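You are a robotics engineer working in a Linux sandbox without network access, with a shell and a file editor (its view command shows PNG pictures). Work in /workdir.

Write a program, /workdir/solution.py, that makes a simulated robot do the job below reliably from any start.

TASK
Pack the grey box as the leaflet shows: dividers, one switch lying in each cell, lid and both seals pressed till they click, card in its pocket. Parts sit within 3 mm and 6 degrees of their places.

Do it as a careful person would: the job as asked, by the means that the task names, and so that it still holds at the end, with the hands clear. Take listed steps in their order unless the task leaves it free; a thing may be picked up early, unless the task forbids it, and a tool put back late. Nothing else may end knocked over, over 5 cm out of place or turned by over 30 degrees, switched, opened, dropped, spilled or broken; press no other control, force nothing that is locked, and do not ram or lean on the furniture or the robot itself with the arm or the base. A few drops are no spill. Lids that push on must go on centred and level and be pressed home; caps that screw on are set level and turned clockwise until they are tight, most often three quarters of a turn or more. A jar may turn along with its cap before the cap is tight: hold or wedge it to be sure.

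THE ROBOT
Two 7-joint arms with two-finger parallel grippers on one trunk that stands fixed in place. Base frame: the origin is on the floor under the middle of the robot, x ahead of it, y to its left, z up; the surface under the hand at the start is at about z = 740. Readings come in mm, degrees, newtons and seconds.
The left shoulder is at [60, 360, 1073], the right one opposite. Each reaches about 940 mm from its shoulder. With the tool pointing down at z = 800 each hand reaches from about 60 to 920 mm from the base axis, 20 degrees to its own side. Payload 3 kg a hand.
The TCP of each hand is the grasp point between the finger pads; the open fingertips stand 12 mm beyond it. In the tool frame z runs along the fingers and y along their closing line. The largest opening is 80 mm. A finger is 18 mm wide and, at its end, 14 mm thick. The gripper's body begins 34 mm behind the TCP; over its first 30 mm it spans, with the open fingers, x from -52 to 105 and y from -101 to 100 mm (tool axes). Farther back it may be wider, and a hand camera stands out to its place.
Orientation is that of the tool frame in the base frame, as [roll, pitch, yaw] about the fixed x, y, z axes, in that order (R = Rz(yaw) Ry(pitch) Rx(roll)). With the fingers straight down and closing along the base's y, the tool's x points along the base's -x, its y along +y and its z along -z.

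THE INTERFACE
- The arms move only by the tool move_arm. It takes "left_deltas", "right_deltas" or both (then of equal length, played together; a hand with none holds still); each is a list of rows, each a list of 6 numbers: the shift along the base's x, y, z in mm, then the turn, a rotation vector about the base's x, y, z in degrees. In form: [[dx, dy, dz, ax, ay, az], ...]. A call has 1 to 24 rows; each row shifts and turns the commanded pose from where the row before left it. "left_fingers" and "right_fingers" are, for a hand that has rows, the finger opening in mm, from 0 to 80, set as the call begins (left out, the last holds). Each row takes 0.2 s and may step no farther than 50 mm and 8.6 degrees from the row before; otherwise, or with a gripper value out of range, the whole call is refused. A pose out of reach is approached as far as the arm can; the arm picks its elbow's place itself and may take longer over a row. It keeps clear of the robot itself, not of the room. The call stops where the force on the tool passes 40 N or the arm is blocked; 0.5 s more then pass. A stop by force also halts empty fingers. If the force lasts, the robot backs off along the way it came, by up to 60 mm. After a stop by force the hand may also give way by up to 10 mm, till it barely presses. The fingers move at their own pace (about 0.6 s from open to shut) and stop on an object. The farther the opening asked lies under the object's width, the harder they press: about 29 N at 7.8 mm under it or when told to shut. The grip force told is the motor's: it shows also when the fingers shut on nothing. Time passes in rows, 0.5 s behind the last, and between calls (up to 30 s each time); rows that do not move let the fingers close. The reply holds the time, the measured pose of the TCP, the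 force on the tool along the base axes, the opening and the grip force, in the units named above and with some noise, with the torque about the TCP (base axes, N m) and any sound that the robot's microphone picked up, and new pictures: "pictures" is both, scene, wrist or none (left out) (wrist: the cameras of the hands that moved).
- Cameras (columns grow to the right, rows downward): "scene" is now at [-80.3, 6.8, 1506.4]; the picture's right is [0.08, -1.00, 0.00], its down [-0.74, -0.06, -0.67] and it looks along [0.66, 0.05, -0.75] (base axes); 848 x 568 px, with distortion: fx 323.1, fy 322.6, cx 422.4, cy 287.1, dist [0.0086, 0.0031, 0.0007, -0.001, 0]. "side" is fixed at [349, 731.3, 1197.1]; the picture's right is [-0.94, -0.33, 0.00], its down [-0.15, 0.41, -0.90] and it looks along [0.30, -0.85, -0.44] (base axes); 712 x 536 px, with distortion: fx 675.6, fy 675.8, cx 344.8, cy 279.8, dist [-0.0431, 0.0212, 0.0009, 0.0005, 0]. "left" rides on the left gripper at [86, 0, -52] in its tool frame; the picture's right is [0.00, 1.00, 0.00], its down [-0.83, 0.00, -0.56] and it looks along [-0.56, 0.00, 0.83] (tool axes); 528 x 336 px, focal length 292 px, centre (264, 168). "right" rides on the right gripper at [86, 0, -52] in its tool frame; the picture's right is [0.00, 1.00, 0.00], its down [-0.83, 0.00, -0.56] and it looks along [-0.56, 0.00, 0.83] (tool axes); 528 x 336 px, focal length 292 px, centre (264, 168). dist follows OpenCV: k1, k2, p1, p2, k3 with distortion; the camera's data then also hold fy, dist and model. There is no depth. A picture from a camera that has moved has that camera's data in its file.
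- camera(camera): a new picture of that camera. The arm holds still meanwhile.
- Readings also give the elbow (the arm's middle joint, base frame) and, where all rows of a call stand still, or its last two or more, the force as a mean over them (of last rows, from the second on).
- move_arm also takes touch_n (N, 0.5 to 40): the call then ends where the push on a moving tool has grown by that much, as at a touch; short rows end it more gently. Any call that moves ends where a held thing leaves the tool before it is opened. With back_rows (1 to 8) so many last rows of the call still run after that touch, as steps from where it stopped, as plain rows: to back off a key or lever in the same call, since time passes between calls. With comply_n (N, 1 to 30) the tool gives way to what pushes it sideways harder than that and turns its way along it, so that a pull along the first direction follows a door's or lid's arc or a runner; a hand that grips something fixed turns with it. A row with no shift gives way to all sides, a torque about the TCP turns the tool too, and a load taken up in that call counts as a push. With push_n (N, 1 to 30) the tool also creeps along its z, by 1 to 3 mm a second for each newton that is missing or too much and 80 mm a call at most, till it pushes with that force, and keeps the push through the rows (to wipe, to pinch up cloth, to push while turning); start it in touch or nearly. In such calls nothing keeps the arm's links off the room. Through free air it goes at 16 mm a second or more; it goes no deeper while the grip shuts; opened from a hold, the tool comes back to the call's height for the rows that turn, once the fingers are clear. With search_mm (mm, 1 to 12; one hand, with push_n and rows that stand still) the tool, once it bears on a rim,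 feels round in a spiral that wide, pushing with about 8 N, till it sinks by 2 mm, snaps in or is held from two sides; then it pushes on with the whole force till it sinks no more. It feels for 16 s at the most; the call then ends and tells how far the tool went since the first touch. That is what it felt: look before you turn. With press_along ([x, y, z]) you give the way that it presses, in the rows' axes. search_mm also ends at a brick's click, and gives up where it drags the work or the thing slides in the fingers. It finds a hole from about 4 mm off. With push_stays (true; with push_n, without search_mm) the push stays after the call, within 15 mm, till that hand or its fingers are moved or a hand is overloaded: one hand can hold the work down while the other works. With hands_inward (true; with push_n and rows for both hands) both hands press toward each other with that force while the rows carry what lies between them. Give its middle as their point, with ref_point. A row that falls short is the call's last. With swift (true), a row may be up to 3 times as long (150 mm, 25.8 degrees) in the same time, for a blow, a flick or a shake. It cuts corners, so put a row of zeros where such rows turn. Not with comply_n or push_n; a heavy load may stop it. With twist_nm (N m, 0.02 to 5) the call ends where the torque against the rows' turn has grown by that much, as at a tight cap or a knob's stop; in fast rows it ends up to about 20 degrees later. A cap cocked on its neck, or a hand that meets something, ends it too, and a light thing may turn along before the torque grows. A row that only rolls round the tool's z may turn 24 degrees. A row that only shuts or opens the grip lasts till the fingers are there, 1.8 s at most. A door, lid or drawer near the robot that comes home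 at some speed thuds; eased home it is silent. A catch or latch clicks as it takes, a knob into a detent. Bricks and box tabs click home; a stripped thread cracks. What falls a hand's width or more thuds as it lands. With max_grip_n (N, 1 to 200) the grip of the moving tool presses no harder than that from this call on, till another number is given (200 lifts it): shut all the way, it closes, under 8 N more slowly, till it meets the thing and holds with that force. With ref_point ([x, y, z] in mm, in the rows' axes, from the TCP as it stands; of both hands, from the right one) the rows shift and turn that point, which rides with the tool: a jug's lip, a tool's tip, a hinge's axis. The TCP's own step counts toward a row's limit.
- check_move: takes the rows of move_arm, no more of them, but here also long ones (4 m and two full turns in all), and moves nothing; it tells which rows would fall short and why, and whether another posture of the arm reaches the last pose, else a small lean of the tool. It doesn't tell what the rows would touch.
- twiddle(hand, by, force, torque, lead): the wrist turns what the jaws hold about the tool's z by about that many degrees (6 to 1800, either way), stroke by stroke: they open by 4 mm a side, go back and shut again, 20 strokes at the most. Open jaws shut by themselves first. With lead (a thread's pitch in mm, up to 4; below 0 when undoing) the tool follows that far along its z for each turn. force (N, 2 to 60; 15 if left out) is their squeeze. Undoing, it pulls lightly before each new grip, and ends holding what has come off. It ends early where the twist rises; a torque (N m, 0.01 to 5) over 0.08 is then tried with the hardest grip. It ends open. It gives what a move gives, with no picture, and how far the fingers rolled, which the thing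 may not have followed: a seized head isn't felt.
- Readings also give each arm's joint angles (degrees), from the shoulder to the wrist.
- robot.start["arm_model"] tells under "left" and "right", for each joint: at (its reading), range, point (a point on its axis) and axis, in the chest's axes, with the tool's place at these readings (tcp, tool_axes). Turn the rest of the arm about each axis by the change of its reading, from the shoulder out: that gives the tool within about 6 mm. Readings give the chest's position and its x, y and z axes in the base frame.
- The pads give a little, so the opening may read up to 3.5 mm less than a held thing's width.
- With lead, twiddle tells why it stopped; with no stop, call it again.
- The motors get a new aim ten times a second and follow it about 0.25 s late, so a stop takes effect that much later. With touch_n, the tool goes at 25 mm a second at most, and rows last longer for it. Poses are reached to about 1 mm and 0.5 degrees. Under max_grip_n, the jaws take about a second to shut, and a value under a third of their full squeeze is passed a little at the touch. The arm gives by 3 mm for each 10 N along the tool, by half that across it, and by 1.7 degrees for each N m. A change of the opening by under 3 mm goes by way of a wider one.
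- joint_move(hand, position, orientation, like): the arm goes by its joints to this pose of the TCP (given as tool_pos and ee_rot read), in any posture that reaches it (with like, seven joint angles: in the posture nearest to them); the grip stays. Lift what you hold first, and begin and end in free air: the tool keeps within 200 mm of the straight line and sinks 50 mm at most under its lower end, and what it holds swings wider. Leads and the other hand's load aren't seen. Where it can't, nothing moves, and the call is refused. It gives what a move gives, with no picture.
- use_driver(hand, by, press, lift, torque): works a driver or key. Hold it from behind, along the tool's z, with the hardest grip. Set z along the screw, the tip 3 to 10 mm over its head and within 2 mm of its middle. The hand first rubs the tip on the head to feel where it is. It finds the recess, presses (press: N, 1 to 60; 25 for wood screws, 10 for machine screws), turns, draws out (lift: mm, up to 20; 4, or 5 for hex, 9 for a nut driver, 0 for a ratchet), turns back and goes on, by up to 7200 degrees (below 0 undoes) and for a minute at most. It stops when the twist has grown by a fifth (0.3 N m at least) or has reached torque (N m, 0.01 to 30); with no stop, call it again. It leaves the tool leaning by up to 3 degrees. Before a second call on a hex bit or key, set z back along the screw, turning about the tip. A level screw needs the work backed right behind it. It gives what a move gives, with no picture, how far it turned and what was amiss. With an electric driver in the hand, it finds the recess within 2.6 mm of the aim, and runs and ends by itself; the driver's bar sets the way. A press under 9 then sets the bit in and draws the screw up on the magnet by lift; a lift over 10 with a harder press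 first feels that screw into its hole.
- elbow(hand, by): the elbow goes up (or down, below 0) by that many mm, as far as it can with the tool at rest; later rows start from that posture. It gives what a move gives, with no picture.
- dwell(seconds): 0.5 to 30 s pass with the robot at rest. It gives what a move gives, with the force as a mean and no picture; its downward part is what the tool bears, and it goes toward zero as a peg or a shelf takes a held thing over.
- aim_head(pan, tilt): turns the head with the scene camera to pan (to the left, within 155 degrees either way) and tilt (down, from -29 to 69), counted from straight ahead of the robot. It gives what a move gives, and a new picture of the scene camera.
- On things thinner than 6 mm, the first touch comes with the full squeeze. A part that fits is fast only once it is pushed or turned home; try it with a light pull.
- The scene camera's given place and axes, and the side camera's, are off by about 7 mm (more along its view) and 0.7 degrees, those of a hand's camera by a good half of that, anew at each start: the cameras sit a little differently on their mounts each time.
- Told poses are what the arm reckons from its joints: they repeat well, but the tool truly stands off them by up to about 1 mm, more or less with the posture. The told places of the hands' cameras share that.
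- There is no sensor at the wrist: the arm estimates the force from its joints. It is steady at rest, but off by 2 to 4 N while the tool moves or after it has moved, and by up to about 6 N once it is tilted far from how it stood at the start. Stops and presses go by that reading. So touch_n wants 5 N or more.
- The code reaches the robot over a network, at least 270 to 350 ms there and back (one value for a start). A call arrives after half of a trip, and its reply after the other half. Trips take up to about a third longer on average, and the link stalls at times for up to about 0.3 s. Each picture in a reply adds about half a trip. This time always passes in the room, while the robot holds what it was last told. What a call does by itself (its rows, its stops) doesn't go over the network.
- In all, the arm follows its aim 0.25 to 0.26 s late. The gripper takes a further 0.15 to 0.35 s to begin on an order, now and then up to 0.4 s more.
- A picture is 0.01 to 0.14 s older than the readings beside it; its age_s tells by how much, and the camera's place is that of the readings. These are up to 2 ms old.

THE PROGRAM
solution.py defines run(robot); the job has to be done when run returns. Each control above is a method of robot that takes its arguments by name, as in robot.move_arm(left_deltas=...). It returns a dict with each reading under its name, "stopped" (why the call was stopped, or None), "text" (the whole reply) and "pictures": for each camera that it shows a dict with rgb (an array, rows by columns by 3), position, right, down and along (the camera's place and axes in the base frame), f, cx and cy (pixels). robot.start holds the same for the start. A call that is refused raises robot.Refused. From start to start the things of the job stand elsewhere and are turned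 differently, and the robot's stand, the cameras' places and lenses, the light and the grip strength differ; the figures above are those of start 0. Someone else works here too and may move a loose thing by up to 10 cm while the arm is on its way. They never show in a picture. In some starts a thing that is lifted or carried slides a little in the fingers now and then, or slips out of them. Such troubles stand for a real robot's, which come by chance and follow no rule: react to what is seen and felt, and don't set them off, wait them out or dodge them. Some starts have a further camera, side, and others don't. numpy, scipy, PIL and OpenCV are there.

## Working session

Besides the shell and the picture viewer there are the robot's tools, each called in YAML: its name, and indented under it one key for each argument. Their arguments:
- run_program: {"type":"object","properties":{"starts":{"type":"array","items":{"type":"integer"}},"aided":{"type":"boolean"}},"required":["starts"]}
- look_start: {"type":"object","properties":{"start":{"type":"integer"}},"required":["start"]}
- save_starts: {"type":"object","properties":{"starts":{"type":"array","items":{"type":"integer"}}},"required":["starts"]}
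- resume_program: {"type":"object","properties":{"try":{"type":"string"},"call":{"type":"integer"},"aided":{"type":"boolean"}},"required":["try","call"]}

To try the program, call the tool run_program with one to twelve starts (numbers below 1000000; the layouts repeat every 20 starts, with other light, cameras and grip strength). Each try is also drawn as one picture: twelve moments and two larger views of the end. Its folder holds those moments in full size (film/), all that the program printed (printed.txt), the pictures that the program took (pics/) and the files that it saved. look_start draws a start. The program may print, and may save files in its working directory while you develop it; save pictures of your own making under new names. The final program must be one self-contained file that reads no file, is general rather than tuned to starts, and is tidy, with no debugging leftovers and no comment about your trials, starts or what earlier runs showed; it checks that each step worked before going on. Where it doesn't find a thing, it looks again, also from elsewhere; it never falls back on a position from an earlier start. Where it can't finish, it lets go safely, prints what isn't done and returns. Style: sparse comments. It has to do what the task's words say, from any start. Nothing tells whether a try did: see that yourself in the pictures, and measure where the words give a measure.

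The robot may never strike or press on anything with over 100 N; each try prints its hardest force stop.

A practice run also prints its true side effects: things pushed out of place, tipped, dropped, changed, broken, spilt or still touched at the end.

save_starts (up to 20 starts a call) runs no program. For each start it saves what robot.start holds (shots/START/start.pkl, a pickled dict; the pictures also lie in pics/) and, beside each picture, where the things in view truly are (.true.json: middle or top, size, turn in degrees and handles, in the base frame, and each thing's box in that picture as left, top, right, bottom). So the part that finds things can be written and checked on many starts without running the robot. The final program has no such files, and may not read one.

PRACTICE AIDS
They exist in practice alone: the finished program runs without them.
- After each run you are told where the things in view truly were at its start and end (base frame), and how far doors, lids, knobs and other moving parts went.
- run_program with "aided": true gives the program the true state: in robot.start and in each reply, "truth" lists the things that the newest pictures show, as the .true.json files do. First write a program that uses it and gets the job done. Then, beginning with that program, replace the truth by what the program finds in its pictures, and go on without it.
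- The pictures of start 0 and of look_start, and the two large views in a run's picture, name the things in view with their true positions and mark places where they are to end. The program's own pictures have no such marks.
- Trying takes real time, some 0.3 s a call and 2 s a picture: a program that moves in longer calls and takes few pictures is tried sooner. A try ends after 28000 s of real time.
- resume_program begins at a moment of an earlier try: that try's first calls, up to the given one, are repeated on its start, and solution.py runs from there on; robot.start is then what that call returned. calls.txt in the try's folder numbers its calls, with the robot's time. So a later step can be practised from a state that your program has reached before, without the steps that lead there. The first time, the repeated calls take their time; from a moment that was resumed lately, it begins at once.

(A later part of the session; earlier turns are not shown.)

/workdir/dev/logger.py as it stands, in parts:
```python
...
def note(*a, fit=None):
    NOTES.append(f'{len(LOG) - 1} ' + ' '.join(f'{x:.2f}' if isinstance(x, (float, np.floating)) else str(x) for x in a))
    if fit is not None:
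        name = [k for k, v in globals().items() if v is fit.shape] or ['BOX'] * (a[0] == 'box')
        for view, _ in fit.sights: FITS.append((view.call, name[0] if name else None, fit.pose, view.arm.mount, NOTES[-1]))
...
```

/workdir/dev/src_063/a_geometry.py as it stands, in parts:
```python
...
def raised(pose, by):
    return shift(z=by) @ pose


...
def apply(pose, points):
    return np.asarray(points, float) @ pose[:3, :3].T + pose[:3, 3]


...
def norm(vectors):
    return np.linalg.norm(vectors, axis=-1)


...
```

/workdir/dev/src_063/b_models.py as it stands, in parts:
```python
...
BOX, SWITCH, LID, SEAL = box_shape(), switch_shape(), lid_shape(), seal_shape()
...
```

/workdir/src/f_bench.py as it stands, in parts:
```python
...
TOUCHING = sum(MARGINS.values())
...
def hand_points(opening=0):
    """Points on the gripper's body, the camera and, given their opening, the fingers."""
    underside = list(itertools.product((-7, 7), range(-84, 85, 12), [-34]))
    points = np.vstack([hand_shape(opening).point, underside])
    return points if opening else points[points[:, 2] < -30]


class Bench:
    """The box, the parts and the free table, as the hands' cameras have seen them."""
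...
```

```bash
cd /workdir && cat src/f_bench.py
```

```text
# ---------------------------------------------------------------- what lies where

MARGINS = {0: 40, 1: 6, 2: 4, 4: 3, 8: 1}
TOUCHING = sum(MARGINS.values())


@cache
def hand_points(opening=0):
    """Points on the gripper's body, the camera and, given their opening, the fingers."""
    underside = list(itertools.product((-7, 7), range(-84, 85, 12), [-34]))
    points = np.vstack([hand_shape(opening).point, underside])
    return points if opening else points[points[:, 2] < -30]


class Bench:
    """The box, the parts and the free table, as the hands' cameras have seen them."""

    CORNER, SIZE = np.array([100, -620]), np.array([1000, 1240])
    UNSEEN, HIDDEN, TAKEN, FREE = range(4)

    def __init__(self, arms):
        self.arms, self.parts = arms, []
        self.box = self.rack = self.measured_by = None
        self.ground = np.float32(np.dstack(np.meshgrid(*map(np.arange, self.SIZE))) + self.CORNER)
        self.sights = np.zeros(self.ground.shape[:2], np.uint8)

    def loose(self, kind):
        return [part for part in self.parts if part.kind is kind and not part.slot]

    def bodies(self, *but):
        """The shapes and poses of all that is known, but for the given parts or shapes."""
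        known = [(part.shape, self.box @ part.place if part.slot else part.pose) for part in self.parts if part not in but]
        return known + [(shape, pose) for shape, pose in ((BOX, self.box), (RACK, self.rack))
                        if pose is not None and shape not in but]

    def shell(self):
        """The box with its dividers and lid as one shape, and all that may hide it."""
        fixed = [part for part in self.parts if part.slot and part.shape in (SHORT, LONG, LID)]
        return joined(BOX, [(part.shape, part.place) for part in fixed]), self.bodies(BOX, *fixed)

    def over_box(self, part):
        return bool(np.all(abs(apply(inv(self.box), part.middle)[:2]) < (105, 70)))

    def other(self, arm):
        return self.arms[arm is self.arms[0]]

    def route(self, arm, goal, height=90):
        """The lowest way to the goal on which the hand and its load keep well above everything."""
        crowding, points = self.crowding(arm.load), hand_points(80)
        if arm.load:
            points = np.vstack([hand_points(arm.load.width), apply(inv(arm.load.grasp), arm.load.kind.footprint)])
        for level in np.arange(height, max(320, height + 1), 25):
            way = arm.way(goal, level)
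            if all(crowding(apply(raised(pose, -10), points)) < 1 for pose in arm.path(*way[:2], 20)):
                break
        return way

    def park(self, arm):
        place = upright(500, 560 * arm.sign, TABLE + 270)
        if norm(step_between(arm.aim, place)) > 5:
            arm.go(*arm.way(place, 260))
            if abs(arm.joints[2]) > 35:
                arm.unwind()

    def use(self, arm):
        self.park(self.other(arm))
        if abs(arm.joints[2]) > 70 and not arm.load:
            self.park(arm)

    def overlook(self, arm, x, y, height=300, heading=0.0):
        """A picture from above that has the given point of the table near its middle."""
        self.use(arm)
        pose = shift(x, y, TABLE + height - 52) @ turn(z=heading * arm.sign) @ shift(86 - 0.55 * height) @ DOWN
        crowding = self.crowding(arm.load)
        for _ in range(40):
            if arm.strain(pose) + crowding(apply(pose, hand_points(80))) < 8:
                break
            out = (pose[:3, 3] - arm.shoulder)[:2]
            pose = shift(*unit(out) * 15 * np.sign(400 - norm(out))) @ pose
        return arm.look(*self.route(arm, pose, height - 52), fingers=None if arm.load else 80)

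    def circle(self, x, y):
        """Three pictures of a place from different sides."""
        arm = self.arms[int(y < 0)]
        return [self.overlook(arm, x, y, 190, heading) for heading in (0, -75, -150)]

    def spot(self, view, shape, near, radius, blinds):
        """The fits of all upright things of this shape that the view shows, best first."""
        found = []
        spread = (shape.radius / 20 + 1,) * 2 + (shape.radius / 25, 0.5, 0.5, 4)
        for score, pose in search(view, shape, np.eye(4), near, radius, blinds):
            if score > 0.35:
                ways = (pose, pose @ turn(z=180)) if shape.solids[0] is BOX.solids[0] else (pose,)
                fit = max((Fit([view], shape, way, spread, blinds) for way in ways), key=lambda f: f.evidence)
                found.append((fit.support + score / 2, fit))
        return [fit for merit, fit in sorted(found, key=lambda entry: -entry[0]) if merit > 1.08]

    def find_box(self, arm):
        for x, y in ((610, -50), (520, -50), (720, -50), (600, 150), (600, -250)):
            view = self.overlook(arm, x, y, 380)
            fits = self.spot(view, self.shell()[0], (x, y), 300, [(arm.load.shape, arm.load.pose)] if arm.load else [])
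            if fits:
                self.box = shift(*view.onto(fits[0].pose[:3, 3], TABLE)) @ turn(z=yaw_of(fits[0].pose))
                return
        raise Trouble('the box was not found')

    def measure_box(self, arm):
        """A picture of the whole box. Each arm has to measure for itself, since the two differ by a little."""
        for _ in range(2):
            view = self.overlook(arm, *self.box[:2, 3], 190)
            if self.track_box([view]):
                self.measured_by = arm
                return view
            self.find_box(arm)
        raise Trouble('the box could not be measured')

    def calibrate(self, arm):
        self.use(arm)
        views, fits = [], []
        for heading, height in ((0, 120), (-75, 140), (-150, 130), (-110, 120), (-35, 140), (40, 130)):
            pose = upright(*self.box[:2, 3], TABLE + height, heading * arm.sign)
            while arm.strain(pose) > 9 and pose[0, 3] > 400:
                pose = shift(-10, 5 * arm.sign) @ pose
            views.append(arm.look(*arm.way(pose, 120), fingers=80))
            rough = Fit(views[-1:], BOX, self.box, (9, 9, 7, 0.4, 0.4, 1.5))
            fits.append(Fit(views[-1:], BOX, rough.pose, (3, 3, 3, 0.5, 0.5, 0.5)))
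            note('calib', fits[-1].support, six_of(fits[-1].pose), fit=fits[-1])  # dev
            if fits[-1].support < 0.65:
                views, fits = [], []
                self.find_box(arm)
            if len(fits) == 3:
                self.box, self.measured_by = calibrate(arm, views, fits), arm
                note('mount', six_of(inv(MOUNT) @ arm.mount), six_of(self.box))  # dev
                return views
        raise Trouble('the box could not be measured')

    def survey(self):
        self.find_box(self.arms[1])
        views = []
        for arm in self.arms[::-1]:
            views += self.calibrate(arm)
            x, y = self.box[:2, 3] + (0, 20 + 160 * arm.sign)
            views += [self.overlook(arm, x + ahead, y) for ahead in (110, -30, -170)]
        self.find_rack(views)
        for view in views:
            for kind in (BOX_LID, DOOR_SWITCH, PUSH_SEAL):
                self.discover(view, kind)
        for view in views:
            self.chart(view)

    def discover(self, view, kind):
        """Adds the upright parts of this kind that the view shows and that are not yet known."""
        for fit in self.spot(view, kind.shape, *view.field, self.bodies()):
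            part = Part(kind, fit.pose)
            if all(norm(part.middle - other.middle) > kind.shape.radius for other in self.loose(kind)):
                note('found', kind.name, fit.support, six_of(fit.pose), fit=fit)  # dev
                self.parts.append(part)

    def find_rack(self, views):
        """The dividers stand in a row behind the card."""
        fits = []
        for view in views:
            for near in view.blobs('pink', TABLE + 30):
                for _, pose in search(view, CARD, shift(z=3), near, 25)[:1]:
                    fits += [Fit([view], FULL_RACK, raised(pose, -3) @ turn(z=yaw), (4, 4, 1, 0.5, 0.5, 4), self.bodies())
                             for yaw in (0, 180)]
        best = max(fits, key=lambda fit: fit.evidence, default=None)
        note('rack', [(round(f.support, 2), f.count) for f in fits])  # dev
        if best and best.support > 0.6:
            self.rack = shift(*best.pose[:2, 3], TABLE) @ turn(z=yaw_of(best.pose))
            kinds = {kind.shape: kind for kind in (KANBAN, *DIVIDERS)}
            self.parts += [Part(kinds[shape], self.rack @ shift(0, behind, 3)) for shape, behind in RACK_ROWS]

    def inspect(self, kind, place, last=None):
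        """Looks closely at a place. Gives the part of this kind that lies there and was not yet known, if any."""
        count, views = len(self.loose(kind)), self.circle(*place)
        if norm(place - self.box[:2, 3]) < 130 and not self.track_box(views) and kind is not BOX_LID:
            self.measure_box(views[0].arm)
        if kind.racked and self.rack is None:
            self.find_rack(views)
        merit, fit = 1, last is not None and Fit(views, kind.shape, last, (4, 4, 2, 3, 3, 5), self.bodies())
        if not fit or fit.support < 0.74 or fit.count < 80:
            merit, fit = locate(views, kind.shape, place, 110 + kind.shape.radius, self.bodies(), self.cluttered)
        if 0.62 < merit < 0.85:
            place = apply(fit.pose, kind.shape.middle)[:2]
            views = self.circle(*place)
            merit, fit = locate(views, kind.shape, place, 30 + kind.shape.radius, self.bodies(), self.cluttered)
        if merit > 0.77 and fit.support > 0.68 and len(self.loose(kind)) == count:
            note('located', kind.name, merit, fit.support, six_of(inv(self.box) @ fit.pose), fit=fit)  # dev
            pose = right_way_up(views, fit.pose) if kind is KANBAN and 20 < tilt_of(fit.pose) < 160 else fit.pose
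            self.parts.append(Part(kind, kind.tidied(pose, self.box)))
        for view in views:
            if len(self.loose(kind)) == count:
                self.discover(view, kind)
        for part in self.loose(kind)[count:]:
            around = norm(self.ground - part.middle[:2]) < kind.shape.radius + 30
            self.sights[around & (self.sights == self.TAKEN)] = self.UNSEEN
            for view in views:
                self.chart(view)
            return part

    def seek(self, kind, last=None):
        """Gives one more part of this kind, if any is found about its last pose or else anywhere on the table."""
        near = apply(self.box if last is None else last, kind.shape.middle)[:2]
        places = self.box[:2, 3] + np.array(list(itertools.product((-180, 0, 180), (-300, -100, 100, 300))))
        for place in [near, *places[np.argsort(norm(places - near))]]:
            if part := self.inspect(kind, place, last):
                return part

    def chart(self, view):
        """Notes where the view shows bare table, the yellow tape included."""
        pixels = view.project(np.insert(self.ground, 2, TABLE, axis=2))
        shown = ~view.covered([view.fingers])
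        shown, known, blue, yellow = (sample(np.uint8(mask & shown), pixels, how=cv2.INTER_NEAREST) for mask in (
            shown, view.covered(self.bodies()), view.paints['blue'] > 0.5, view.paints['yellow'] > 0.5))
        tape = yellow & ~known & cv2.morphologyEx(blue | known, cv2.MORPH_CLOSE, np.ones((25, 25)))
        free = cv2.morphologyEx(blue | tape, cv2.MORPH_CLOSE, np.ones((9, 9)))
        sights = np.select([free > 0, known > 0, shown > 0], [self.FREE, self.HIDDEN, self.TAKEN], self.UNSEEN)
        self.sights = np.maximum(self.sights, np.uint8(sights))

    def cells(self, points):
        column, row = np.moveaxis(np.int32(np.clip(points[..., :2] - self.CORNER + 0.5, 0, self.SIZE - 1)), -1, 0)
        return row, column

    def patches(self, *sights):
        """Where the table looks so, leaving out specks."""
        return cv2.morphologyEx(np.uint8(np.isin(self.sights, sights)), cv2.MORPH_OPEN, np.ones((13, 13))) > 0

    def cluttered(self, points):
        return self.patches(self.TAKEN)[self.cells(points)]

    def surroundings(self, clutter):
        """The heights of all that is not known or free: clutter, a kerb in front, and leaflets that slope up behind."""
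        free, unknown = self.patches(self.FREE), self.patches(self.UNSEEN, self.TAKEN)
        if not free.any():
            return np.zeros_like(self.sights)
        x, middle = self.ground[..., 0], abs(self.ground[:, 0, 1] - self.box[1, 3]) < 150
        edge = np.median(x[0, free[middle].argmax(1)])
        cores = cv2.erode(np.uint8(unknown & (x > self.box[0, 3] + 140)), np.ones((251, 101)))
        boards = unknown & cv2.dilate(cores, np.ones((281, 181)))
        return np.uint8(np.clip(1.75 * boards.cumsum(1), np.where(x < edge + 10, 3, clutter) * unknown, 255))

    def heights(self, *but, clutter=45):
        heights = self.surroundings(clutter)
        solids = [apply(pose, solid.corners) for shape, pose in self.bodies(*but) for solid in shape.solids]
        for corners in sorted(solids, key=lambda c: c[:, 2].max()):
            fill(heights, corners[:, :2] - self.CORNER, corners[:, 2].max() - TABLE)
        return heights

    def crowding(self, *but):
        """Gives a function that adds up a cost for each of the margins round things that some points break.

        Clutter of unknown height is kept away from, but counts as touched only low down.
        """
        likely, sure = self.heights(*but), self.heights(*but, clutter=10)
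        layers = np.dstack([cv2.dilate(likely, cv2.getStructuringElement(cv2.MORPH_ELLIPSE, (2 * margin + 1,) * 2))
                            if margin else sure for margin in MARGINS])

        def cost(points):
            depths = np.max(layers[self.cells(points)] + (TABLE - points[:, 2:]), axis=0)
            return ramp(depths, -1.5, 0) @ list(MARGINS.values()) + max(depths[0], 0)

        return cost

    def clearings(self, part):
        """Points near the box where the part might be set down, each with the room around it."""
        room = cv2.distanceTransform(np.uint8(self.heights(part) == 0), cv2.DIST_L2, 5)
        points = np.dstack([self.ground, room])[::25, ::25][room[::25, ::25] > part.kind.footprint[:, 1].max() + 18]
        return points[np.argsort(norm(points[:, :2] - self.box[:2, 3] + (80, 0)))[:80]]

    def leeway(self, slots):
        """How far to slide the box toward the robot, so that the hand has room over these slots."""
        crowding, box = self.crowding(BOX, *filter(self.over_box, self.parts)), apply(raised(self.box, 2), BOX.point)
        hands = np.vstack([apply(self.box @ slot.places[0] @ slot.lean @ slot.kind.grasps[0].grasp, hand_points())
                           for slot in slots])
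        slides = [np.zeros(3)]
        if crowding(hands) >= TOUCHING:
            slides += [slide for slide in map(np.array, itertools.product(range(-120, 0, 10), range(-60, 61, 20), [0]))
                       if all(crowding(box + share * slide) < TOUCHING for share in np.linspace(0.3, 1.05, 6))]
        return min(slides, key=lambda slide: crowding(hands + 0.8 * slide) + norm(slide) / 30)

    def track(self, views, part):
        """Measures a part anew; tells whether it is still about where it was. A packed part may be hidden."""
        pose = self.box @ part.place if part.slot else part.pose
        play, lean = 0.5 if part.slot and part.kind.racked else 4, 3 if part.kind is KANBAN else 0.3
        frame = shift(*apply(pose, part.shape.middle * (1, 1, 0))) @ turn(z=yaw_of(pose))
        fit = Fit(views, part.shape, pose, (play, play, 0.6, lean, 0.3, 0.75 * play), self.bodies(part), frame)
        note('track', part.kind.name, fit.support, fit.count, fit.x, fit=fit)  # dev
        part.pose = fit.pose if fit.support > 0.62 else pose
        return fit.support > 0.62 or bool(part.slot) and fit.count < 40

    def track_box(self, views, play=3.0, adopt=True):
        shell, blinds = self.shell()
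        fit = Fit(views, shell, self.box, (play, play, 0.7, 0.15, 0.15, play / 3), blinds)
        note('box', play, fit.support, fit.count, fit.x, fit=fit)  # dev
        if fit.support > 0.6 and adopt:
            self.box = levelled(fit.pose, (0, 0, 40))
        if views[0].arm is not self.measured_by:
            self.measured_by = None
        return fit.support > 0.6
```

```bash
cd /workdir && cat dev/logger.py; cat dev/n.sh; dev/n.sh 067_start219 10 60 | cut -c1-200 | head -50
```

```text
# ---- development only
import pickle, time, traceback
np.set_printoptions(precision=2, suppress=True, linewidth=220)
MAXCALLS = 900; LOG = []; FITS = []; NOTES = []
def note(*a, fit=None):
    NOTES.append(f'{len(LOG) - 1} ' + ' '.join(f'{x:.2f}' if isinstance(x, (float, np.floating)) else str(x) for x in a))
    if fit is not None:
        name = [k for k, v in globals().items() if v is fit.shape] or ['BOX'] * (a[0] == 'box')
        for view, _ in fit.sights: FITS.append((view.call, name[0] if name else None, fit.pose, view.arm.mount, NOTES[-1]))
_vinit = View.__init__
def _vi(self, arm, picture):
    _vinit(self, arm, picture); self.call = len(LOG) - 1
View.__init__ = _vi
STATES = {}; _P = []
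_pinit = Packer.__init__
def _pi(self, robot): _pinit(self, robot); _P.append(self)
Packer.__init__ = _pi
def _name(x): return [k for k, v in globals().items() if v is x and k.isupper()][0]
def _index(L, x): return next((i for i, y in enumerate(L) if y is x), None)
def _snapshot():
    if _P:
        P = _P[0]; b = P.bench
        STATES[len(LOG) - 1] = dict(box=b.box, rack=b.rack, arms=[(a.mount, a.table, a.aim) for a in P.arms], loads=[_index(b.parts, a.load) for a in P.arms], part=_index(b.parts, P.part), slot=_index(LEAFLET, P.slot),
            parts=[(_name(p.kind), _index(LEAFLET, p.slot), {k: v for k, v in vars(p).items() if k not in ('kind', 'shape', 'slot', 'tried')}) for p in b.parts])
class Logged:
    def __init__(self, robot):
        self._r = robot; self.start = robot.start; self.Refused = robot.Refused
        self._keep('start', {}, robot.start)
    def _keep(self, name, kw, out):
        o = dict(out)
        o['pictures'] = {k: {**v, 'rgb': cv2.imencode('.png', v['rgb'])[1]} for k, v in (out.get('pictures') or {}).items()}
        LOG.append((name, kw, o))
        extra = {k: v for k, v in out.items() if (k not in self.start or k == 'heard') and k != 'truth' and 'mean force' not in k and 'joints allow' not in k and 'stopped in' not in k and 'so far' not in k}
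        if name != 'check_move' and (extra or out.get('stopped')): note('   !!', (out.get('stopped') or '').replace('the force on the tool changed by as much as was asked; the commanded pose now lies on the row\'s line, as far along as the tool got', 'touch'), extra or '')
    def __getattr__(self, name):
        def call(**kw):
            _snapshot()
            if len(LOG) > MAXCALLS or len(LOG) - max([int(n.split()[0]) for n in NOTES if 'DONE' in n or 'SABOTAGE' in n] + [0]) > 230: raise _Enough()
            out = getattr(self._r, name)(**kw); self._keep(name, kw, out); return out
        return call
class _Enough(BaseException): pass
_run = _full_run = run
def run(robot):
    t = time.process_time()
    try:
        _run(Logged(robot))
    except _Enough:
        pass
    except Exception:
        print(traceback.format_exc()[-700:])
    finally:
        _snapshot(); pickle.dump((STATES, _P and cv2.imencode('.png', _P[0].bench.sights)[1]), open('states.pkl', 'wb'))
        pickle.dump((LOG, FITS), open('log.pkl', 'wb')); open('notes.txt', 'w').write('\n'.join(NOTES) + '\n')
        print('; '.join(n[:60] for n in NOTES if 'TROUBLE' in n).replace('TROUBLE ', '')[:500])
        print('cpu %.0f s, calls %d' % (time.process_time() - t, len(LOG)))
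#!/bin/bash
awk -v a=$2 -v b=$3 '$1>=a && $1<=b' /workdir/runs/$1/notes.txt | grep -v 'hand): touch\| box [01]\.' | sed 's/  */ /g; s/; the commanded.*//' | cut -c1-140
10 calib 0.95 [ 759.77 -164.49 740.21 0.01 -0.33 -79.24]
11 calib 0.94 [ 760.79 -166.22 740.97 0.4 -0.35 -79.25]
11 marks [(0.85, array([-0.16, -0.07, 0.9 ])), (0.88, array([-0.14, 0.09, 0.87])), (0.88, array([0.07, 0.19, 0.85]))]
11 mount [-0.79 1.1 1.9 0.19 -0.17 0.22] [ 758.51 -166.33 739.14 0. 0. -79.52]
14 rack [(0.29, 616), (0.32, 233), (0.31, 793), (0.18, 811), (0.49, 243), (0.28, 539)]
14 found switch 0.93 [615.76 15.7 739.46 0.03 0.06 -1.01]
14 found switch 0.94 [705.48 13.46 739.31 -0.03 0. -0.85]
14 found seal 1.00 [ 639.04 -334.88 739.6 -0.02 0.04 -0.07]
14 found seal 0.91 [ 473.37 -133.5 739.54 0.07 0.05 1.18]
14 found switch 0.95 [843.65 178.75 738.68 -0.09 0.08 94.3 ]
14 found switch 0.89 [780.25 107.1 738.71 -0.03 0.02 80.75]
14 found switch 0.96 [615.8 94.85 738.51 -0.11 -0.2 -4.3 ]
14 found switch 0.96 [693.33 85.35 738.74 -0.05 0.07 1.51]
14 found lid 0.99 [499.28 20.01 739.44 -0.02 -0.02 89.67]
18 box 3.00 0.90 2037 [ 0. 0.35 0.44 -0. -0.01 0.23]
18 rack [(0.31, 574), (0.27, 263)]
18 locate [(0.51, 0.16, 872), (0.48, 0.14, 892), (0.48, 0.15, 877), (0.45, 0.14, 892)]
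18 found short divider 0.94 [ 851.17 -112.15 737.55 -0.48 -0.47 88.03]
18 TROUBLE a short divider is out of reach
21 box 3.00 0.97 1098 [-0.09 -0.15 -0.14 -0.03 -0.03 -0.03]
21 rack []
21 locate [(0.78, 0.56, 494), (0.76, 0.55, 509), (0.76, 0.56, 495), (0.76, 0.58, 498)]
25 locate [(0.55, 0.49, 591), (0.54, 0.52, 888), (0.53, 0.48, 783), (0.53, 0.5, 891)]
29 rack []
29 locate [(0.7, 0.53, 478), (0.68, 0.54, 504), (0.65, 0.52, 889), (0.65, 0.52, 903)]
33 locate [(0.61, 0.56, 907), (0.59, 0.55, 918), (0.56, 0.5, 799), (0.54, 0.51, 813)]
33 found short divider 0.85 [854.68 -32.57 737.39 1.42 1.34 87.71]
33 TROUBLE a short divider is out of reach
37 rack []
37 locate [(0.8, 0.56, 528), (0.74, 0.55, 553), (0.72, 0.47, 608), (0.72, 0.5, 576)]
39 UNWIND right [-0.2, -7.1, -24.1, 135.7, -3.4, 50.8, -22.2] [ 0.2 -0.8 0. 0.2 -0.1 0.2]
42 locate [(0.69, 0.56, 906), (0.64, 0.55, 917), (0.64, 0.55, 917), (0.62, 0.49, 793)]
42 found short divider 0.88 [855.18 -24.04 740.07 0.1 0.19 87.78]
42 PLAN short divider set down 85.26 left [855.18 -24.04 87.78] [600. -70. 100.68] hold 11 -159.00 29.00
44 box 3.00 0.93 749 [-0.03 -0.26 -0.23 -0.03 0.03 -0.24]
45 track short divider 0.33 300 [-4.24 -2.71 0.15 0.01 -0.01 -0.3 ]
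45 TROUBLE a short divider is not where it was
49 rack []
49 locate [(0.75, 0.53, 642), (0.75, 0.54, 610), (0.75, 0.54, 611), (0.72, 0.49, 647)]
53 locate [(0.62, 0.55, 907), (0.61, 0.54, 923), (0.59, 0.55, 907), (0.56, 0.46, 797)]
55 UNWIND left [-3.6, -6.7, -20.8, 135.3, -3.2, 51.1, -22.4] [ 0.5 0. -0.2 0.1 0.1 -0.2]
58 rack []
58 locate [(0.81, 0.68, 350), (0.79, 0.64, 348), (0.78, 0.66, 359), (0.78, 0.64, 348)]
```

```bash
cd /workdir && cat src/d_arm.py && cat > dev/ov_pull.py <<'EOF'

# ---- development only: force one pull
_OFF = []
def _leeway(self, slots):
    crowding, box = self.crowding(BOX, *filter(self.over_box, self.parts)), apply(raised(self.box, 2), BOX.point)
    hands = np.vstack([apply(self.box @ slot.places[0] @ slot.lean @ slot.kind.grasps[0].grasp, hand_points())
                       for slot in slots])
    if not _OFF:
        _OFF.append(next((o for o in range(0, 400, 5) if crowding(hands + (o, 0, 0)) >= TOUCHING), 0) + 25)
        note('OFFSET', _OFF[0])
    hands = hands + (_OFF[0], 0, 0)
    slides = [np.zeros(3)]
    if crowding(hands) >= TOUCHING:
        slides += [slide for slide in map(np.array, itertools.product(range(-120, 0, 10), range(-60, 61, 20), [0]))
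                   if all(crowding(box + share * slide) < TOUCHING for share in np.linspace(0.3, 1.05, 6))]
    return min(slides, key=lambda slide: crowding(hands + 0.8 * slide) + norm(slide) / 30)
Bench.leeway = _leeway
EOF
./build.sh dev/logger.py dev/ov_pull.py
```

```text
# ---------------------------------------------------------------- an arm

class Trouble(Exception):
    """A step did not go as it should."""


def upright(x, y, z, heading=0.0):
    return shift(x, y, z) @ turn(z=heading) @ DOWN


def lean_of(pose):
    """The shortest turn that takes straight down to the tool's z."""
    return unit(np.cross((0, 0, -1), pose[:3, 2])) * (180 - tilt_of(pose))


class Arm:
    def __init__(self, robot, side):
        self.robot, self.side = robot, side
        self.sign = 1 if side == 'left' else -1
        self.shoulder = np.array([60, 360 * self.sign, 1073])
        self.mount, self.table = MOUNT, TABLE
        self.load, self.clicked = None, False
        self.read(robot.start)
        self.aim, self.easy_joints = self.pose, self.joints

    def read(self, reply):
        self.pose = shift(*reply[f'{self.side}_tool_pos'])
        self.pose[:3, :3] = Rotation.from_euler('xyz', reply[f'{self.side}_ee_rot'], degrees=True).as_matrix()
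        self.opening, self.joints = reply[f'{self.side}_opening'], list(reply[f'{self.side}_joint angles'])
        self.force = np.array(reply[f'{self.side}_wrist_force'])
        self.clicked |= any(sound in str(reply.get('heard')) for sound in ('snap', 'click'))

    def twist(self, pose):
        """The tool's heading, counted so that the wrist can turn there, and how far that is from mid-range."""
        out = pose[:3, 3] - self.shoulder
        middle = np.degrees(np.arctan2(out[1], out[0])) - 45 * self.sign
        off = wrap(yaw_of(turn(*-lean_of(pose)) @ pose @ DOWN) - middle)
        return middle + off, abs(off)

    def path(self, start, goal, pace=45.0, swing=8.0):
        a, b = (np.r_[pose[:3, 3], lean_of(pose), self.twist(pose)[0]] for pose in (start, goal))
        count = int(max(norm((b - a)[:3]) / pace, norm((b - a)[3:]) / swing) + 0.999999)
        return [shift(*p[:3]) @ turn(*p[3:6]) @ turn(z=p[6]) @ DOWN for p in np.linspace(a, b, count + 1)]

    def rows(self, goals, *speeds):
        paths = [self.path(a, b, *speeds) for a, b in zip((self.aim,) + goals, goals)]
        return [step_between(a, b).tolist() for path in paths for a, b in zip(path, path[1:])]

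    def go(self, *goals, pace=45.0, rest=0, fingers=None, look=False, **options):
        rows = self.rows(goals, pace) + [[0] * 6] * (rest + look) or [[0] * 6]
        if fingers is not None:
            options[f'{self.side}_fingers'] = float(np.clip(fingers, 0, 80))
        for first in range(0, len(rows), 24):
            if look and first + 24 >= len(rows):
                options['pictures'] = 'wrist'
            reply = self.robot.move_arm(**{f'{self.side}_deltas': rows[first:first + 24]}, **options)
            self.read(reply)
            short = any('out of reach' in key for key in reply)
            if reply['stopped'] or short:
                break
        self.aim = goals[-1] if goals else self.aim
        lag = step_between(self.aim, self.pose)
        if reply['stopped'] or norm(lag[:3]) > 2.5:
            self.aim = stepped(self.aim, lag * (1, 1, 1, 0, 0, 0))
        if norm(lag[3:]) > 1.2:
            self.aim = stepped(self.aim, lag * (0, 0, 0, 1, 1, 1))
        if self.load:
            self.load.pose = self.pose @ inv(self.load.grasp)
            if self.opening < 0.2:
                self.load = None
                raise Trouble('a part slipped out of the fingers')
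        if reply['stopped'] and not {'touch_n', 'push_n'} & set(options):
            raise Trouble(reply['stopped'])
        if short and 'pictures' not in options and (look or norm(lag) > 3):
            raise Trouble(f'the {self.side} arm fell short')
        return reply

    def look(self, *goals, **options):
        return View(self, self.go(*goals, look=True, **options)['pictures'][self.side])

    def way(self, goal, height):
        """Up, across and down, so that the tool travels at least this high over the table."""
        def top(pose):
            above = raised(pose, max(0, level - pose[2, 3]))
            excess = max(0, self.stretch(above) - max(self.stretch(pose), 690))
            return shift(*1.2 * excess * unit((self.shoulder - pose[:3, 3])[:2])) @ above

        level = max(self.table + height, min(self.aim[2, 3], goal[2, 3]))
        return [top(self.aim), top(goal), goal]

    def feel(self, *goals, force=7.0, pace=5.0):
        """A slow move that ends at a touch; tells whether it did. The next move makes up for the arm's lag."""
        touched = self.go(*goals, pace=pace, touch_n=force)['stopped'] is not None
        if touched: note('   feel', touched, step_between(goals[-1], self.pose), self.force)  # dev
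        self.aim = stepped(self.aim, step_between(self.aim, self.pose) * (0.5, 0.5, 0.5, 0, 0, 0))
        return touched

    def grip(self, opening, force=200):
        self.go(fingers=opening, max_grip_n=force)
        return self.opening

    def release(self, room=10.0):
        """Where there is little room the grip is eased first, so that the jaws overshoot less."""
        self.load, held = None, self.opening
        if room < 5:
            self.grip(held - 0.3)
        with suppress(Trouble):
            self.grip(held + room)
        if self.opening < held + room / 2:
            self.grip(held + room)

    def press(self, force):
        """Pushes down and takes off the sideways force that this raises.

        Beyond the 30 N that can be asked for, the arm's give of 0.3 mm a newton makes up the rest.
        """
        if force <= 30:
            self.go(rest=6, push_n=force, press_along=[0, 0, -1])
        deeper = np.clip(0.3 * (force - norm(self.force)), 0, 1.5) if force > 30 else 0
        if force > 12:
            self.go(shift(*0.13 * self.force[:2], -deeper) @ self.aim, rest=3)
        note('   press', force, self.pose[:3, 3], self.force, self.clicked)  # dev

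    def click(self, forces):
        """Presses harder and harder until a click has been heard, then eases off."""
        for force in itertools.takewhile(lambda _: not self.clicked, forces):
            with suppress(Trouble):
                self.press(force)
        self.press(4)
        return self.clicked

    def unwind(self):
        """Brings the elbow, which wanders in wide turns of the wrist, back over the arm."""
        angles = Rotation.from_matrix(self.aim[:3, :3]).as_euler('xyz', degrees=True)
        with suppress(self.robot.Refused):
            self.read(self.robot.joint_move(hand=self.side, position=self.aim[:3, 3].tolist(),
                                            orientation=angles.tolist(), like=self.easy_joints))
        note('UNWIND', self.side, self.joints, step_between(self.aim, self.pose))  # dev

    def stretch(self, pose):
        """How far the wrist is from the shoulder."""
        axis = pose[:3, 2]
        flange = pose[:3, 3] - 207 * axis - self.shoulder
        along = flange @ axis
        return np.hypot(along, norm(flange - along * axis) - 88)

    def strain(self, pose):
        """A cost that grows toward the ends of the arm's reach and of the wrist's turn."""
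        stretch, twist = self.stretch(pose), self.twist(pose)[1]
        if not 240 < stretch < 716 or twist > 157:
            return np.inf
        nearness = np.array([ramp(stretch, 630, 716), ramp(stretch, 350, 240), ramp(twist, 100, 157)])
        return nearness ** 2 @ (7, 4, 3) + stretch / 500

    def reaches(self, *goals):
        reply = self.robot.check_move(**{f'{self.side}_deltas': self.rows(goals, 300, 80)[:24]})
        if f'{self.side} hand would fall short' in reply: note('   check', reply.get(f'{self.side} hand would fall short'))  # dev
        return f'{self.side} hand would fall short' not in reply
1954 solution.py
```

run_program:
  starts: [139,128,129,131]
  aided: true

```text
start 139: the program ran to its end; ended at 909 s after 402 calls; force stops 0; side effects: none; picture: runs/068_start139/film.png
truly, at the start (base frame, mm): grey returnable box middle [725.0, -158.0, 760.0], turned -79.0 degrees; short divider middle [519.0, -248.0, 759.0], turned -90.0 degrees; short divider middle [485.0, -248.0, 759.0], turned -90.0 degrees; long divider middle [553.0, -248.0, 759.0], turned -90.0 degrees; finished switch middle [616.0, 95.0, 751.0], turned -4.0 degrees; finished switch middle [617.0, 15.0, 751.0], turned -2.0 degrees; finished switch middle [694.0, 86.0, 751.0], turned 1.0 degrees; finished switch middle [706.0, 13.0, 751.0], turned -1.0 degrees; finished switch middle [843.0, 179.0, 751.0], turned 94.0 degrees; finished switch middle [780.0, 107.0, 751.0], turned 81.0 degrees; pink kanban card middle [450.0, -248.0, 768.0], turned -90.0 degrees; yellow box lid middle [499.0, 20.0, 753.0], turned -90.0 degrees; red push seal middle [474.0, -134.0, 752.0], turned -110.0 degrees; red push seal middle [639.0, -335.0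, 752.0], turned 140.0 degrees; small yellow bin middle [538.0, 228.0, 761.0], turned 3.0 degrees; steel pipe clip middle [460.0, 228.0, 753.0], turned -97.0 degrees
truly, at the end (base frame, mm): grey returnable box middle [674.0, -158.0, 760.0], turned -78.0 degrees; short divider middle [673.0, -125.0, 760.0], turned -168.0 degrees; short divider middle [686.0, -188.0, 760.0], turned -168.0 degrees; long divider middle [679.0, -157.0, 760.0], turned -78.0 degrees; finished switch middle [720.0, -214.0, 755.0], turned -77.0 degrees; finished switch middle [707.0, -151.0, 755.0], turned -79.0 degrees; finished switch middle [694.0, -88.0, 755.0], turned -77.0 degrees; finished switch middle [665.0, -226.0, 755.0], turned -78.0 degrees; finished switch middle [652.0, -163.0, 755.0], turned -78.0 degrees; finished switch middle [639.0, -99.0, 755.0], turned -78.0 degrees; pink kanban card middle [617.0, -170.0, 769.0], turned -78.0 degrees; yellow box lid middle [679.0, -156.0, 786.0], turned -78.0 degrees; red push seal middle [657.0, -49.0, 778.0], turned -159.0 degrees; red push seal middle [702.0, -264.0, 778.0], turned 61.0 degrees; short blue post middle [532.0, 548.0, 775.0], turned -90.0 degrees; black pipe saddle middle [460.0, 554.0, 762.0], turned -84.0 degrees
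truly, parts that move: second cover tip slides from 0 (shut) to 4 (open) mm: 0 at the start, 0 to 0 on the way, 0 at the end
128 a part slipped out of the fingers; 356 a part slipped out of the fingers
cpu 114 s, calls 403

start 128: the program ran to its end; ended at 1140 s after 461 calls; force stops 0; side effects: none; picture: runs/068_start128/film.png
truly, at the start (base frame, mm): grey returnable box middle [546.0, -53.0, 760.0], turned -90.0 degrees; short divider middle [419.0, -148.0, 759.0], turned -90.0 degrees; short divider middle [385.0, -148.0, 759.0], turned -90.0 degrees; long divider middle [453.0, -148.0, 759.0], turned -90.0 degrees; finished switch middle [514.0, 227.0, 751.0], turned -24.0 degrees; finished switch middle [618.0, 204.0, 751.0], turned 29.0 degrees; finished switch middle [762.0, 220.0, 751.0], turned 160.0 degrees; finished switch middle [593.0, 131.0, 751.0], turned 1.0 degrees; finished switch middle [510.0, 137.0, 751.0], turned 71.0 degrees; finished switch middle [673.0, 96.0, 751.0], turned 134.0 degrees; pink kanban card middle [350.0, -148.0, 768.0], turned -90.0 degrees; yellow box lid middle [391.0, 91.0, 753.0], turned -84.0 degrees; red push seal middle [680.0, -38.0, 752.0], turned -139.0 degrees; red push seal middle [653.0, -254.0, 752.0], turned 122.0 degrees; small yellow bin middle [438.0, 328.0, 761.0], turned 3.0 degrees; long cream post middle [432.0, 410.0, 787.0], turned -90.0 degrees
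truly, at the end (base frame, mm): grey returnable box middle [519.0, -46.0, 762.0], turned -88.0 degrees; short divider middle [526.0, -77.0, 761.0], turned -178.0 degrees; short divider middle [524.0, -13.0, 761.0], turned -178.0 degrees; long divider middle [525.0, -45.0, 761.0], turned -88.0 degrees; finished switch middle [550.0, 20.0, 756.0], turned -87.0 degrees; finished switch middle [554.0, -45.0, 756.0], turned -87.0 degrees; finished switch middle [496.0, 18.0, 757.0], turned -87.0 degrees; finished switch middle [555.0, -108.0, 756.0], turned -88.0 degrees; finished switch middle [497.0, -46.0, 757.0], turned -88.0 degrees; finished switch middle [499.0, -111.0, 757.0], turned -88.0 degrees; pink kanban card middle [461.0, -48.0, 772.0], turned -88.0 degrees; yellow box lid middle [526.0, -46.0, 788.0], turned -88.0 degrees; red push seal middle [521.0, 64.0, 779.0], turned -106.0 degrees; red push seal middle [530.0, -156.0, 779.0], turned -85.0 degrees; short blue post middle [432.0, 472.0, 775.0], turned -90.0 degrees; short blue post middle [432.0, 648.0, 775.0], turned -90.0 degrees
truly, parts that move: first cover tip slides from 0 (shut) to 4 (open) mm: 0 at the start, 0 to 0 on the way, 0 at the end; second cover tip slides from 0 (shut) to 4 (open) mm: 0 at the start, 0 to 0 on the way, 0 at the end
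53 a part slipped out of the fingers
cpu 116 s, calls 462

start 129: the program ran to its end; ended at 786 s after 358 calls; force stops 0; side effects: none; picture: runs/068_start129/film.png
truly, at the start (base frame, mm): grey returnable box middle [714.0, -46.0, 760.0], turned -90.0 degrees; short divider middle [569.0, -148.0, 759.0], turned -90.0 degrees; short divider middle [535.0, -148.0, 759.0], turned -90.0 degrees; long divider middle [603.0, -148.0, 759.0], turned -90.0 degrees; finished switch middle [664.0, 241.0, 751.0], turned -6.0 degrees; finished switch middle [833.0, 119.0, 751.0], turned 20.0 degrees; finished switch middle [825.0, 193.0, 751.0], turned 25.0 degrees; finished switch middle [739.0, 224.0, 751.0], turned 33.0 degrees; finished switch middle [732.0, 153.0, 751.0], turned -2.0 degrees; finished switch middle [827.0, -17.0, 751.0], turned -85.0 degrees; pink kanban card middle [500.0, -148.0, 768.0], turned -90.0 degrees; yellow box lid middle [544.0, 126.0, 753.0], turned -89.0 degrees; red push seal middle [522.0, -291.0, 752.0], turned -174.0 degrees; red push seal middle [857.0, -75.0, 752.0], turned 116.0 degrees; small yellow bin middle [588.0, 328.0, 761.0], turned 3.0 degrees; white glide track middle [738.0, 323.0, 759.0], turned -90.0 degrees
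truly, at the end (base frame, mm): grey returnable box middle [678.0, -83.0, 760.0], turned -90.0 degrees; short divider middle [684.0, -51.0, 760.0], turned 180.0 degrees; short divider middle [684.0, -115.0, 760.0], turned 180.0 degrees; long divider middle [684.0, -83.0, 760.0], turned -90.0 degrees; finished switch middle [713.0, -18.0, 755.0], turned -88.0 degrees; finished switch middle [655.0, -147.0, 755.0], turned -90.0 degrees; finished switch middle [656.0, -83.0, 755.0], turned -90.0 degrees; finished switch middle [657.0, -19.0, 755.0], turned -89.0 degrees; finished switch middle [712.0, -83.0, 755.0], turned -90.0 degrees; finished switch middle [712.0, -147.0, 755.0], turned -90.0 degrees; pink kanban card middle [620.0, -83.0, 769.0], turned -90.0 degrees; yellow box lid middle [684.0, -83.0, 786.0], turned -90.0 degrees; red push seal middle [684.0, -193.0, 778.0], turned -175.0 degrees; red push seal middle [684.0, 27.0, 778.0], turned 116.0 degrees; green sign middle [506.0, 560.0, 766.0], turned -90.0 degrees; short blue post middle [582.0, 472.0, 775.0], turned -90.0 degrees
truly, parts that move: first cover tip slides from 0 (shut) to 4 (open) mm: 0 at the start, 0 to 0 on the way, 0 at the end; second cover tip slides from 0 (shut) to 4 (open) mm: 0 at the start, 0 to 0 on the way, 0 at the end

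cpu 81 s, calls 359

start 131: the program ran to its end; ended at 1208 s after 357 calls; force stops 0; side effects: pk switch is still touched; picture: runs/068_start131/film.png
truly, at the start (base frame, mm): grey returnable box middle [556.0, 56.0, 760.0], turned -91.0 degrees; short divider middle [419.0, -48.0, 759.0], turned -90.0 degrees; short divider middle [385.0, -48.0, 759.0], turned -90.0 degrees; long divider middle [453.0, -48.0, 759.0], turned -90.0 degrees; finished switch middle [582.0, 306.0, 751.0], turned -14.0 degrees; finished switch middle [730.0, 339.0, 751.0], turned -84.0 degrees; finished switch middle [693.0, 131.0, 751.0], turned 178.0 degrees; finished switch middle [512.0, 236.0, 751.0], turned -4.0 degrees; finished switch middle [661.0, 305.0, 751.0], turned -10.0 degrees; finished switch middle [683.0, 216.0, 751.0], turned -29.0 degrees; pink kanban card middle [350.0, -48.0, 768.0], turned -90.0 degrees; yellow box lid middle [395.0, 215.0, 753.0], turned -93.0 degrees; red push seal middle [522.0, -201.0, 752.0], turned 168.0 degrees; red push seal middle [518.0, -154.0, 752.0], turned -137.0 degrees; white glide track middle [588.0, 423.0, 759.0], turned -90.0 degrees; second cover tip middle [590.0, -364.0, 758.0], slid to 0.0 (shut 0.0, open 4.0)
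truly, at the end (base frame, mm): grey returnable box middle [530.0, 6.0, 764.0], turned -89.0 degrees; short divider middle [535.0, 38.0, 763.0], turned 1.0 degrees; short divider middle [536.0, -26.0, 765.0], turned -180.0 degrees; long divider middle [536.0, 5.0, 764.0], turned -89.0 degrees; finished switch middle [582.0, 306.0, 751.0], turned -14.0 degrees; finished switch middle [730.0, 339.0, 751.0], turned -84.0 degrees; finished switch middle [693.0, 131.0, 751.0], turned 178.0 degrees; finished switch middle [500.0, 180.0, 771.0], turned -148.0 degrees; finished switch middle [661.0, 305.0, 751.0], turned -10.0 degrees; finished switch middle [683.0, 216.0, 751.0], turned -29.0 degrees; pink kanban card middle [350.0, -48.0, 768.0], turned -90.0 degrees; yellow box lid middle [395.0, 215.0, 753.0], turned -93.0 degrees; red push seal middle [522.0, -201.0, 752.0], turned 168.0 degrees; red push seal middle [518.0, -154.0, 752.0], turned -137.0 degrees; small yellow bin middle [438.0, 428.0, 761.0], turned 3.0 degrees; white glide track middle [588.0, 423.0, 759.0], turned -90.0 degrees
truly, parts that move: second cover tip slides from 0 (shut) to 4 (open) mm: 0 at the start, 0 to 0 on the way, 0 at the end; first cover tip slides from 0 (shut) to 4 (open) mm: 0 at the start, 0 to 0 on the way, 0 at the end; third cover tip slides from 0 (shut) to 4 (open) mm: 0 at the start, 0 to 0 on the way, 0 at the end
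89 a divider may have swung in the fingers, where th; 161 a switch does not go in; 195 a switch does not go in; 230 a switch does not go in; 267 a switch does not go in; 304 a switch does not go in; 339 a switch does not go in
cpu 235 s, calls 358
```

```bash
cd /workdir && for s in 139 128 129 131; do echo == $s; grep -n -A8 'OFFSET\|PULL' runs/068_start$s/notes.txt | sed 's/  */ /g' | cut -c1-150 | head -24; done; cat src/b_models.py
```

```text
== 139
64:92 OFFSET 30
65:92 PULL [-50 0 0]
66-93 box 3.00 0.87 1233 [-0.22 0.26 -0.13 0.03 0.04 0.01]
67-100 box 3.00 0.30 1232 [ 4.86 3.44 0.63 0.01 -0.02 0.12]
68-102 box 3.00 0.89 1232 [ 0.31 0.32 -0.09 0.03 0.05 0.05]
69-102 PLAN switch pack 3.50 right [615.83 16.26 -1.36] [64.33 28.25 0. ] hold 7.40 0.00 0.00
70-104 track switch 0.89 171 [ 0.68 -1. 0.08 -0.12 0.07 0.28]
71-108 grip 7.20 [-0.3 0.1 2.5]
72-110 MOVE pack 2.29 right [64.33 28.25 4. 0. 0. 0. ]
73-111 held switch 0.44 139 [-1.44 -0.12 -0.19 -0.05 0.2 -0.12] 7.20
== 128
94:148 OFFSET 145
95:148 PULL [-20 0 0]
96-149 box 3.00 0.93 1229 [ 0.11 0.08 -0.07 0.05 -0.04 -0.08]
97-156 box 3.00 0.34 1229 [0.69 0.32 0.02 0.03 0.01 0.34]
98-158 box 3.00 0.93 1229 [ 0.43 -0.76 0.52 0.06 -0.07 -0.07]
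99-158 PLAN switch pack 1.89 left [514.48 227.63 -23.82] [-64.33 28.25 0. ] hold 7.40 0.00 0.00
100-161 box 3.00 0.92 1229 [ 0.53 -0.84 -0.03 0.03 -0.07 -0.17]
101-162 track switch 0.88 171 [-0.27 -0.45 -0.06 -0.1 0.03 -0.21]
102-166 grip 7.00 [-1. 0.4 0.2]
103-168 MOVE pack 1.07 left [-64.33 28.25 4. 0. 0. 0. ]
--
111:178 PULL [-10 0 0]
112-180 box 3.00 0.94 1229 [-0.31 1.01 0.23 0.06 -0.07 0.29]
113-184 !! stopped in row 2 (right hand): touch 
114-184 feel True [ 7.99 -0.55 -0.65 0.2 -0.4 0.26] [ 6.3 -0.1 -0.2]
115-187 box 3.00 0.93 1229 [-0.93 0.14 -0.07 0.03 -0.04 0.5 ]
116-187 PLAN switch drag 1.09 right [564.32 14.83 -88.65] [560.37 15.81 -89.16] hold 0 -90.00 0.00
117-192 !! stopped in row 7 (right hand): touch 
118-192 feel True [ 0.46 -0.11 5.67 -0.3 0.19 -0.14] [ 1.6 -1.5 0.4]
119-197 UNWIND right [0.8, -7.2, -24.9, 135.8, -3.9, 50.7, -21.6] [ 0.3 0. 0. 0. -0.1 0.1]
--
123:200 PULL [-10 0 0]
124-202 box 3.00 0.93 1229 [ 0.29 1.11 -0.18 0.06 -0.05 0.23]
125-206 !! stopped in row 3 (right hand): touch 
== 129
62:92 OFFSET 105
63:92 PULL [-40 -40 0]
64-93 box 3.00 0.93 1231 [-0.13 -0.15 0.21 0.07 0.01 -0.06]
65-100 box 3.00 0.05 1231 [-0.69 -0.28 -0. 0. -0. -0.11]
66-102 box 3.00 0.89 1231 [ 0.53 -1.48 0.08 0.07 0.02 0.03]
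67-102 PLAN switch pack 4.40 left [664.08 241.17 -5.8 ] [-64.33 28.25 0. ] hold 7.40 0.00 0.00
68-105 box 3.00 0.88 1229 [-0.05 -0.13 0.29 0.02 -0.02 -0.14]
69-106 track switch 0.90 171 [-0.15 -0.35 0.1 -0.12 0.06 -0.1 ]
70-110 grip 7.20 [-0.3 0. 3.5]
71-112 MOVE pack 3.26 left [-64.33 28.25 4. 0. 0. 0. ]
== 131
83:127 OFFSET 120
84:127 PULL [-30 -60 0]
85-128 box 3.00 0.93 1230 [-0.04 0.13 -0.01 0.07 -0. 0.02]
86-132 !! stopped in row 14 (left hand): touch 
87-132 feel True [ 4.17 9.06 4.01 -0. -0.2 0.87] [-1.7 2. 9. ]
88-135 box 3.00 0.05 1229 [-3.86 1.87 -0.07 -0. 0. 0.33]
89-137 box 3.00 0.68 1231 [-0.18 -0.15 1.01 -0.07 0.02 0.18]
90-137 PLAN switch pack 1.84 left [511.82 237.77 -4.2 ] [-64.33 28.25 0. ] hold 7.40 0.00 0.00
91-139 track switch 0.89 156 [-0.56 -1.6 0.39 0.04 0.1 0.08]
92-143 grip 7.30 [-0.5 1.9 1.2]


# ---------------------------------------------------------------- the parts, each about the middle of its foot

def box_shape():
    solids = [block((-95, 95), (-55, 55), (0, 4), 'grey'),
              block((-36.5, 36.5), (-64.3, -58), (1, 26.5), 'grey'),
              block((-36.5, 36.5), (-70, -68.5), (1, 18), 'grey')]
    for s in (1, -1):
        lug = [(s * x, y, z) for x, z in ((98, 12), (98, 33), (118, 33), (118, 26)) for y in (-13, 13)]
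        solids += [block((-98, 98), (s * 55, s * 58), (0, 40), 'grey'),
                   block((s * 95, s * 98), (-55, 55), (0, 40), 'grey'),
                   block((s * 36.5, s * 40.5), (-70, -58), (1, 27.5), 'grey'),
                   Solid(lug, 'grey')]
    return Shape(solids, [(ring((x, 0, 33), 3.75, 2, 12), (0, 0, 1)) for x in (-110, 110)])


def divider_shape(half, slots, mouth):
    """A plate with slots that open at the height mouth and end half way up."""
    neck = mouth + np.sign(16 - mouth) * 3
    solids = [block((-half, half), (-1.5, 1.5), (16, 32 - mouth), 'pale', 1.5)]
    for low, high in zip([-half] + slots, slots + [half]):
        a, b = low in slots, high in slots
        solids.append(Solid([(x, y, z) for gap, z in ((1.9, 16), (1.9, neck), (4.5, mouth))
                             for x in (low + a * gap, high - b * gap) for y in (-1.5, 1.5)], 'pale', 1.5))
    return Shape(solids)


def switch_shape():
    def turned(*rings):
        return Solid(np.vstack([ring((x, y, 11.1), radius, 1, 16) for x, y, radius in rings]), 'black', 1.5)

    return Shape([turned((-14, -9.8, 11.1), (-14, -2.4, 11.1), (14.5, -9.8, 10.5), (14.5, -2.4, 10.5)),
                  turned((-13.4, -9.8, 8.6), (-13.4, -12.3, 10.3), (-13.4, -17.7, 4.7)),
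                  turned((-13.4, -17.7, 4.7), (-13.4, -21.2, 4.7)),
                  block((-20.1, -7.5), (-2.4, 21.1), (4.6, 17.6), 'white', 1.5),
                  block((-7.5, -4.6), (-2.4, 12.6), (4.6, 17.6), 'white', 1.5),
                  block((-4.6, 3.4), (-2.4, 15.2), (4.6, 17.6), 'white', 1.5)])


def lid_shape():
    solids = [block((-100.9, 100.9), (-60.95, 60.95), (0, 9.1), 'yellow'),
              block((-29.5, 29.5), (-4.75, 4.75), (9.1, 25), 'yellow')]
    solids += [block((s * 100.9, s * 118), (-13.1, 13.1), (0, 4.55), 'yellow') for s in (1, -1)]
    return Shape(solids, [(ring((x, 0, 4.55), 3.8, 2, 12), (0, 0, 1)) for x in (-110, 110)])


def seal_shape():
    def turned(*rings):
        return Solid(np.vstack([ring((0, 0, z), radius, 2) for z, radius in rings]), 'red', 1.5)

    return Shape([turned((13, 6.85), (25, 6.85)), turned((0, 1.2), (3, 2.3), (13, 2.3))])


def finger_shape(opening):
    solids = []
    for s in (1, -1):
        pad = s * opening / 2
        solids += [block((-PAD, PAD), (pad, pad + s * 14.6), (-8, TIP), 'black'),
                   Solid([(x * half, pad + s * y, z) for half, thick, z in ((PAD, 14.6, -8), (10.5, 28, -30), (10.5, 28, -45))
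                          for x in (1, -1) for y in (0, thick)], 'white', 4)]
    return Shape(solids)


@cache
def hand_shape(opening):
    """The fingers, the gripper's body, the camera on its stalk and the wrist."""
    body = [(i * x, j * y, z) for x, y, z in ((21, 93, -34), (23, 102, -42), (26, 104, -100)) for i in (1, -1) for j in (1, -1)]
    wrist = np.vstack([ring((0, 0, z), radius, 2, 12) for z, radius in ((-45, 54), (-260, 66))])
    return Shape(finger_shape(opening).solids + [Solid(body, 'white', 8), Solid(wrist, 'white', 13),
                                                 block((72, 113), (-18, 18), (-90, -48), 'black', 8),
                                                 block((20, 72), (-18, 18), (-115, -60), 'black', 8)])


def finger_marks(opening):
    """The white strips beside the pads, which the hand's camera always sees."""
    return Shape([block((8.49, 8.5), (s * (opening / 2 + 9.57), s * (opening / 2 + 14.57)), (-5.8, 9.83), 'white', 0.5)
                  for s in (1, -1)])


TABLE = 740.0
TIP, PAD = 10.5, 8.8
DOWN = turn(y=180)
MOUNT = shift(86.3, 0, -52.1) @ turn(y=-34.2) @ turn(z=90)
BOX, SWITCH, LID, SEAL = box_shape(), switch_shape(), lid_shape(), seal_shape()
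SHORT, LONG = divider_shape(54.5, [0], 32), divider_shape(94.5, [-32.17, 32.17], 0)
CARD = Shape([block((-36, 36), (-1, 1), (0, 50), 'pink', (1.5, 0.08, 1.5))])
RACK = Shape([block((-70, 70), (-9, 112), (0, 3), 'grey')])
RACK_ROWS = ((CARD, 0), (SHORT, 35), (SHORT, 69), (LONG, 103))
FULL_RACK = joined(RACK, [(shape, shift(0, behind, 3)) for shape, behind in RACK_ROWS])
```

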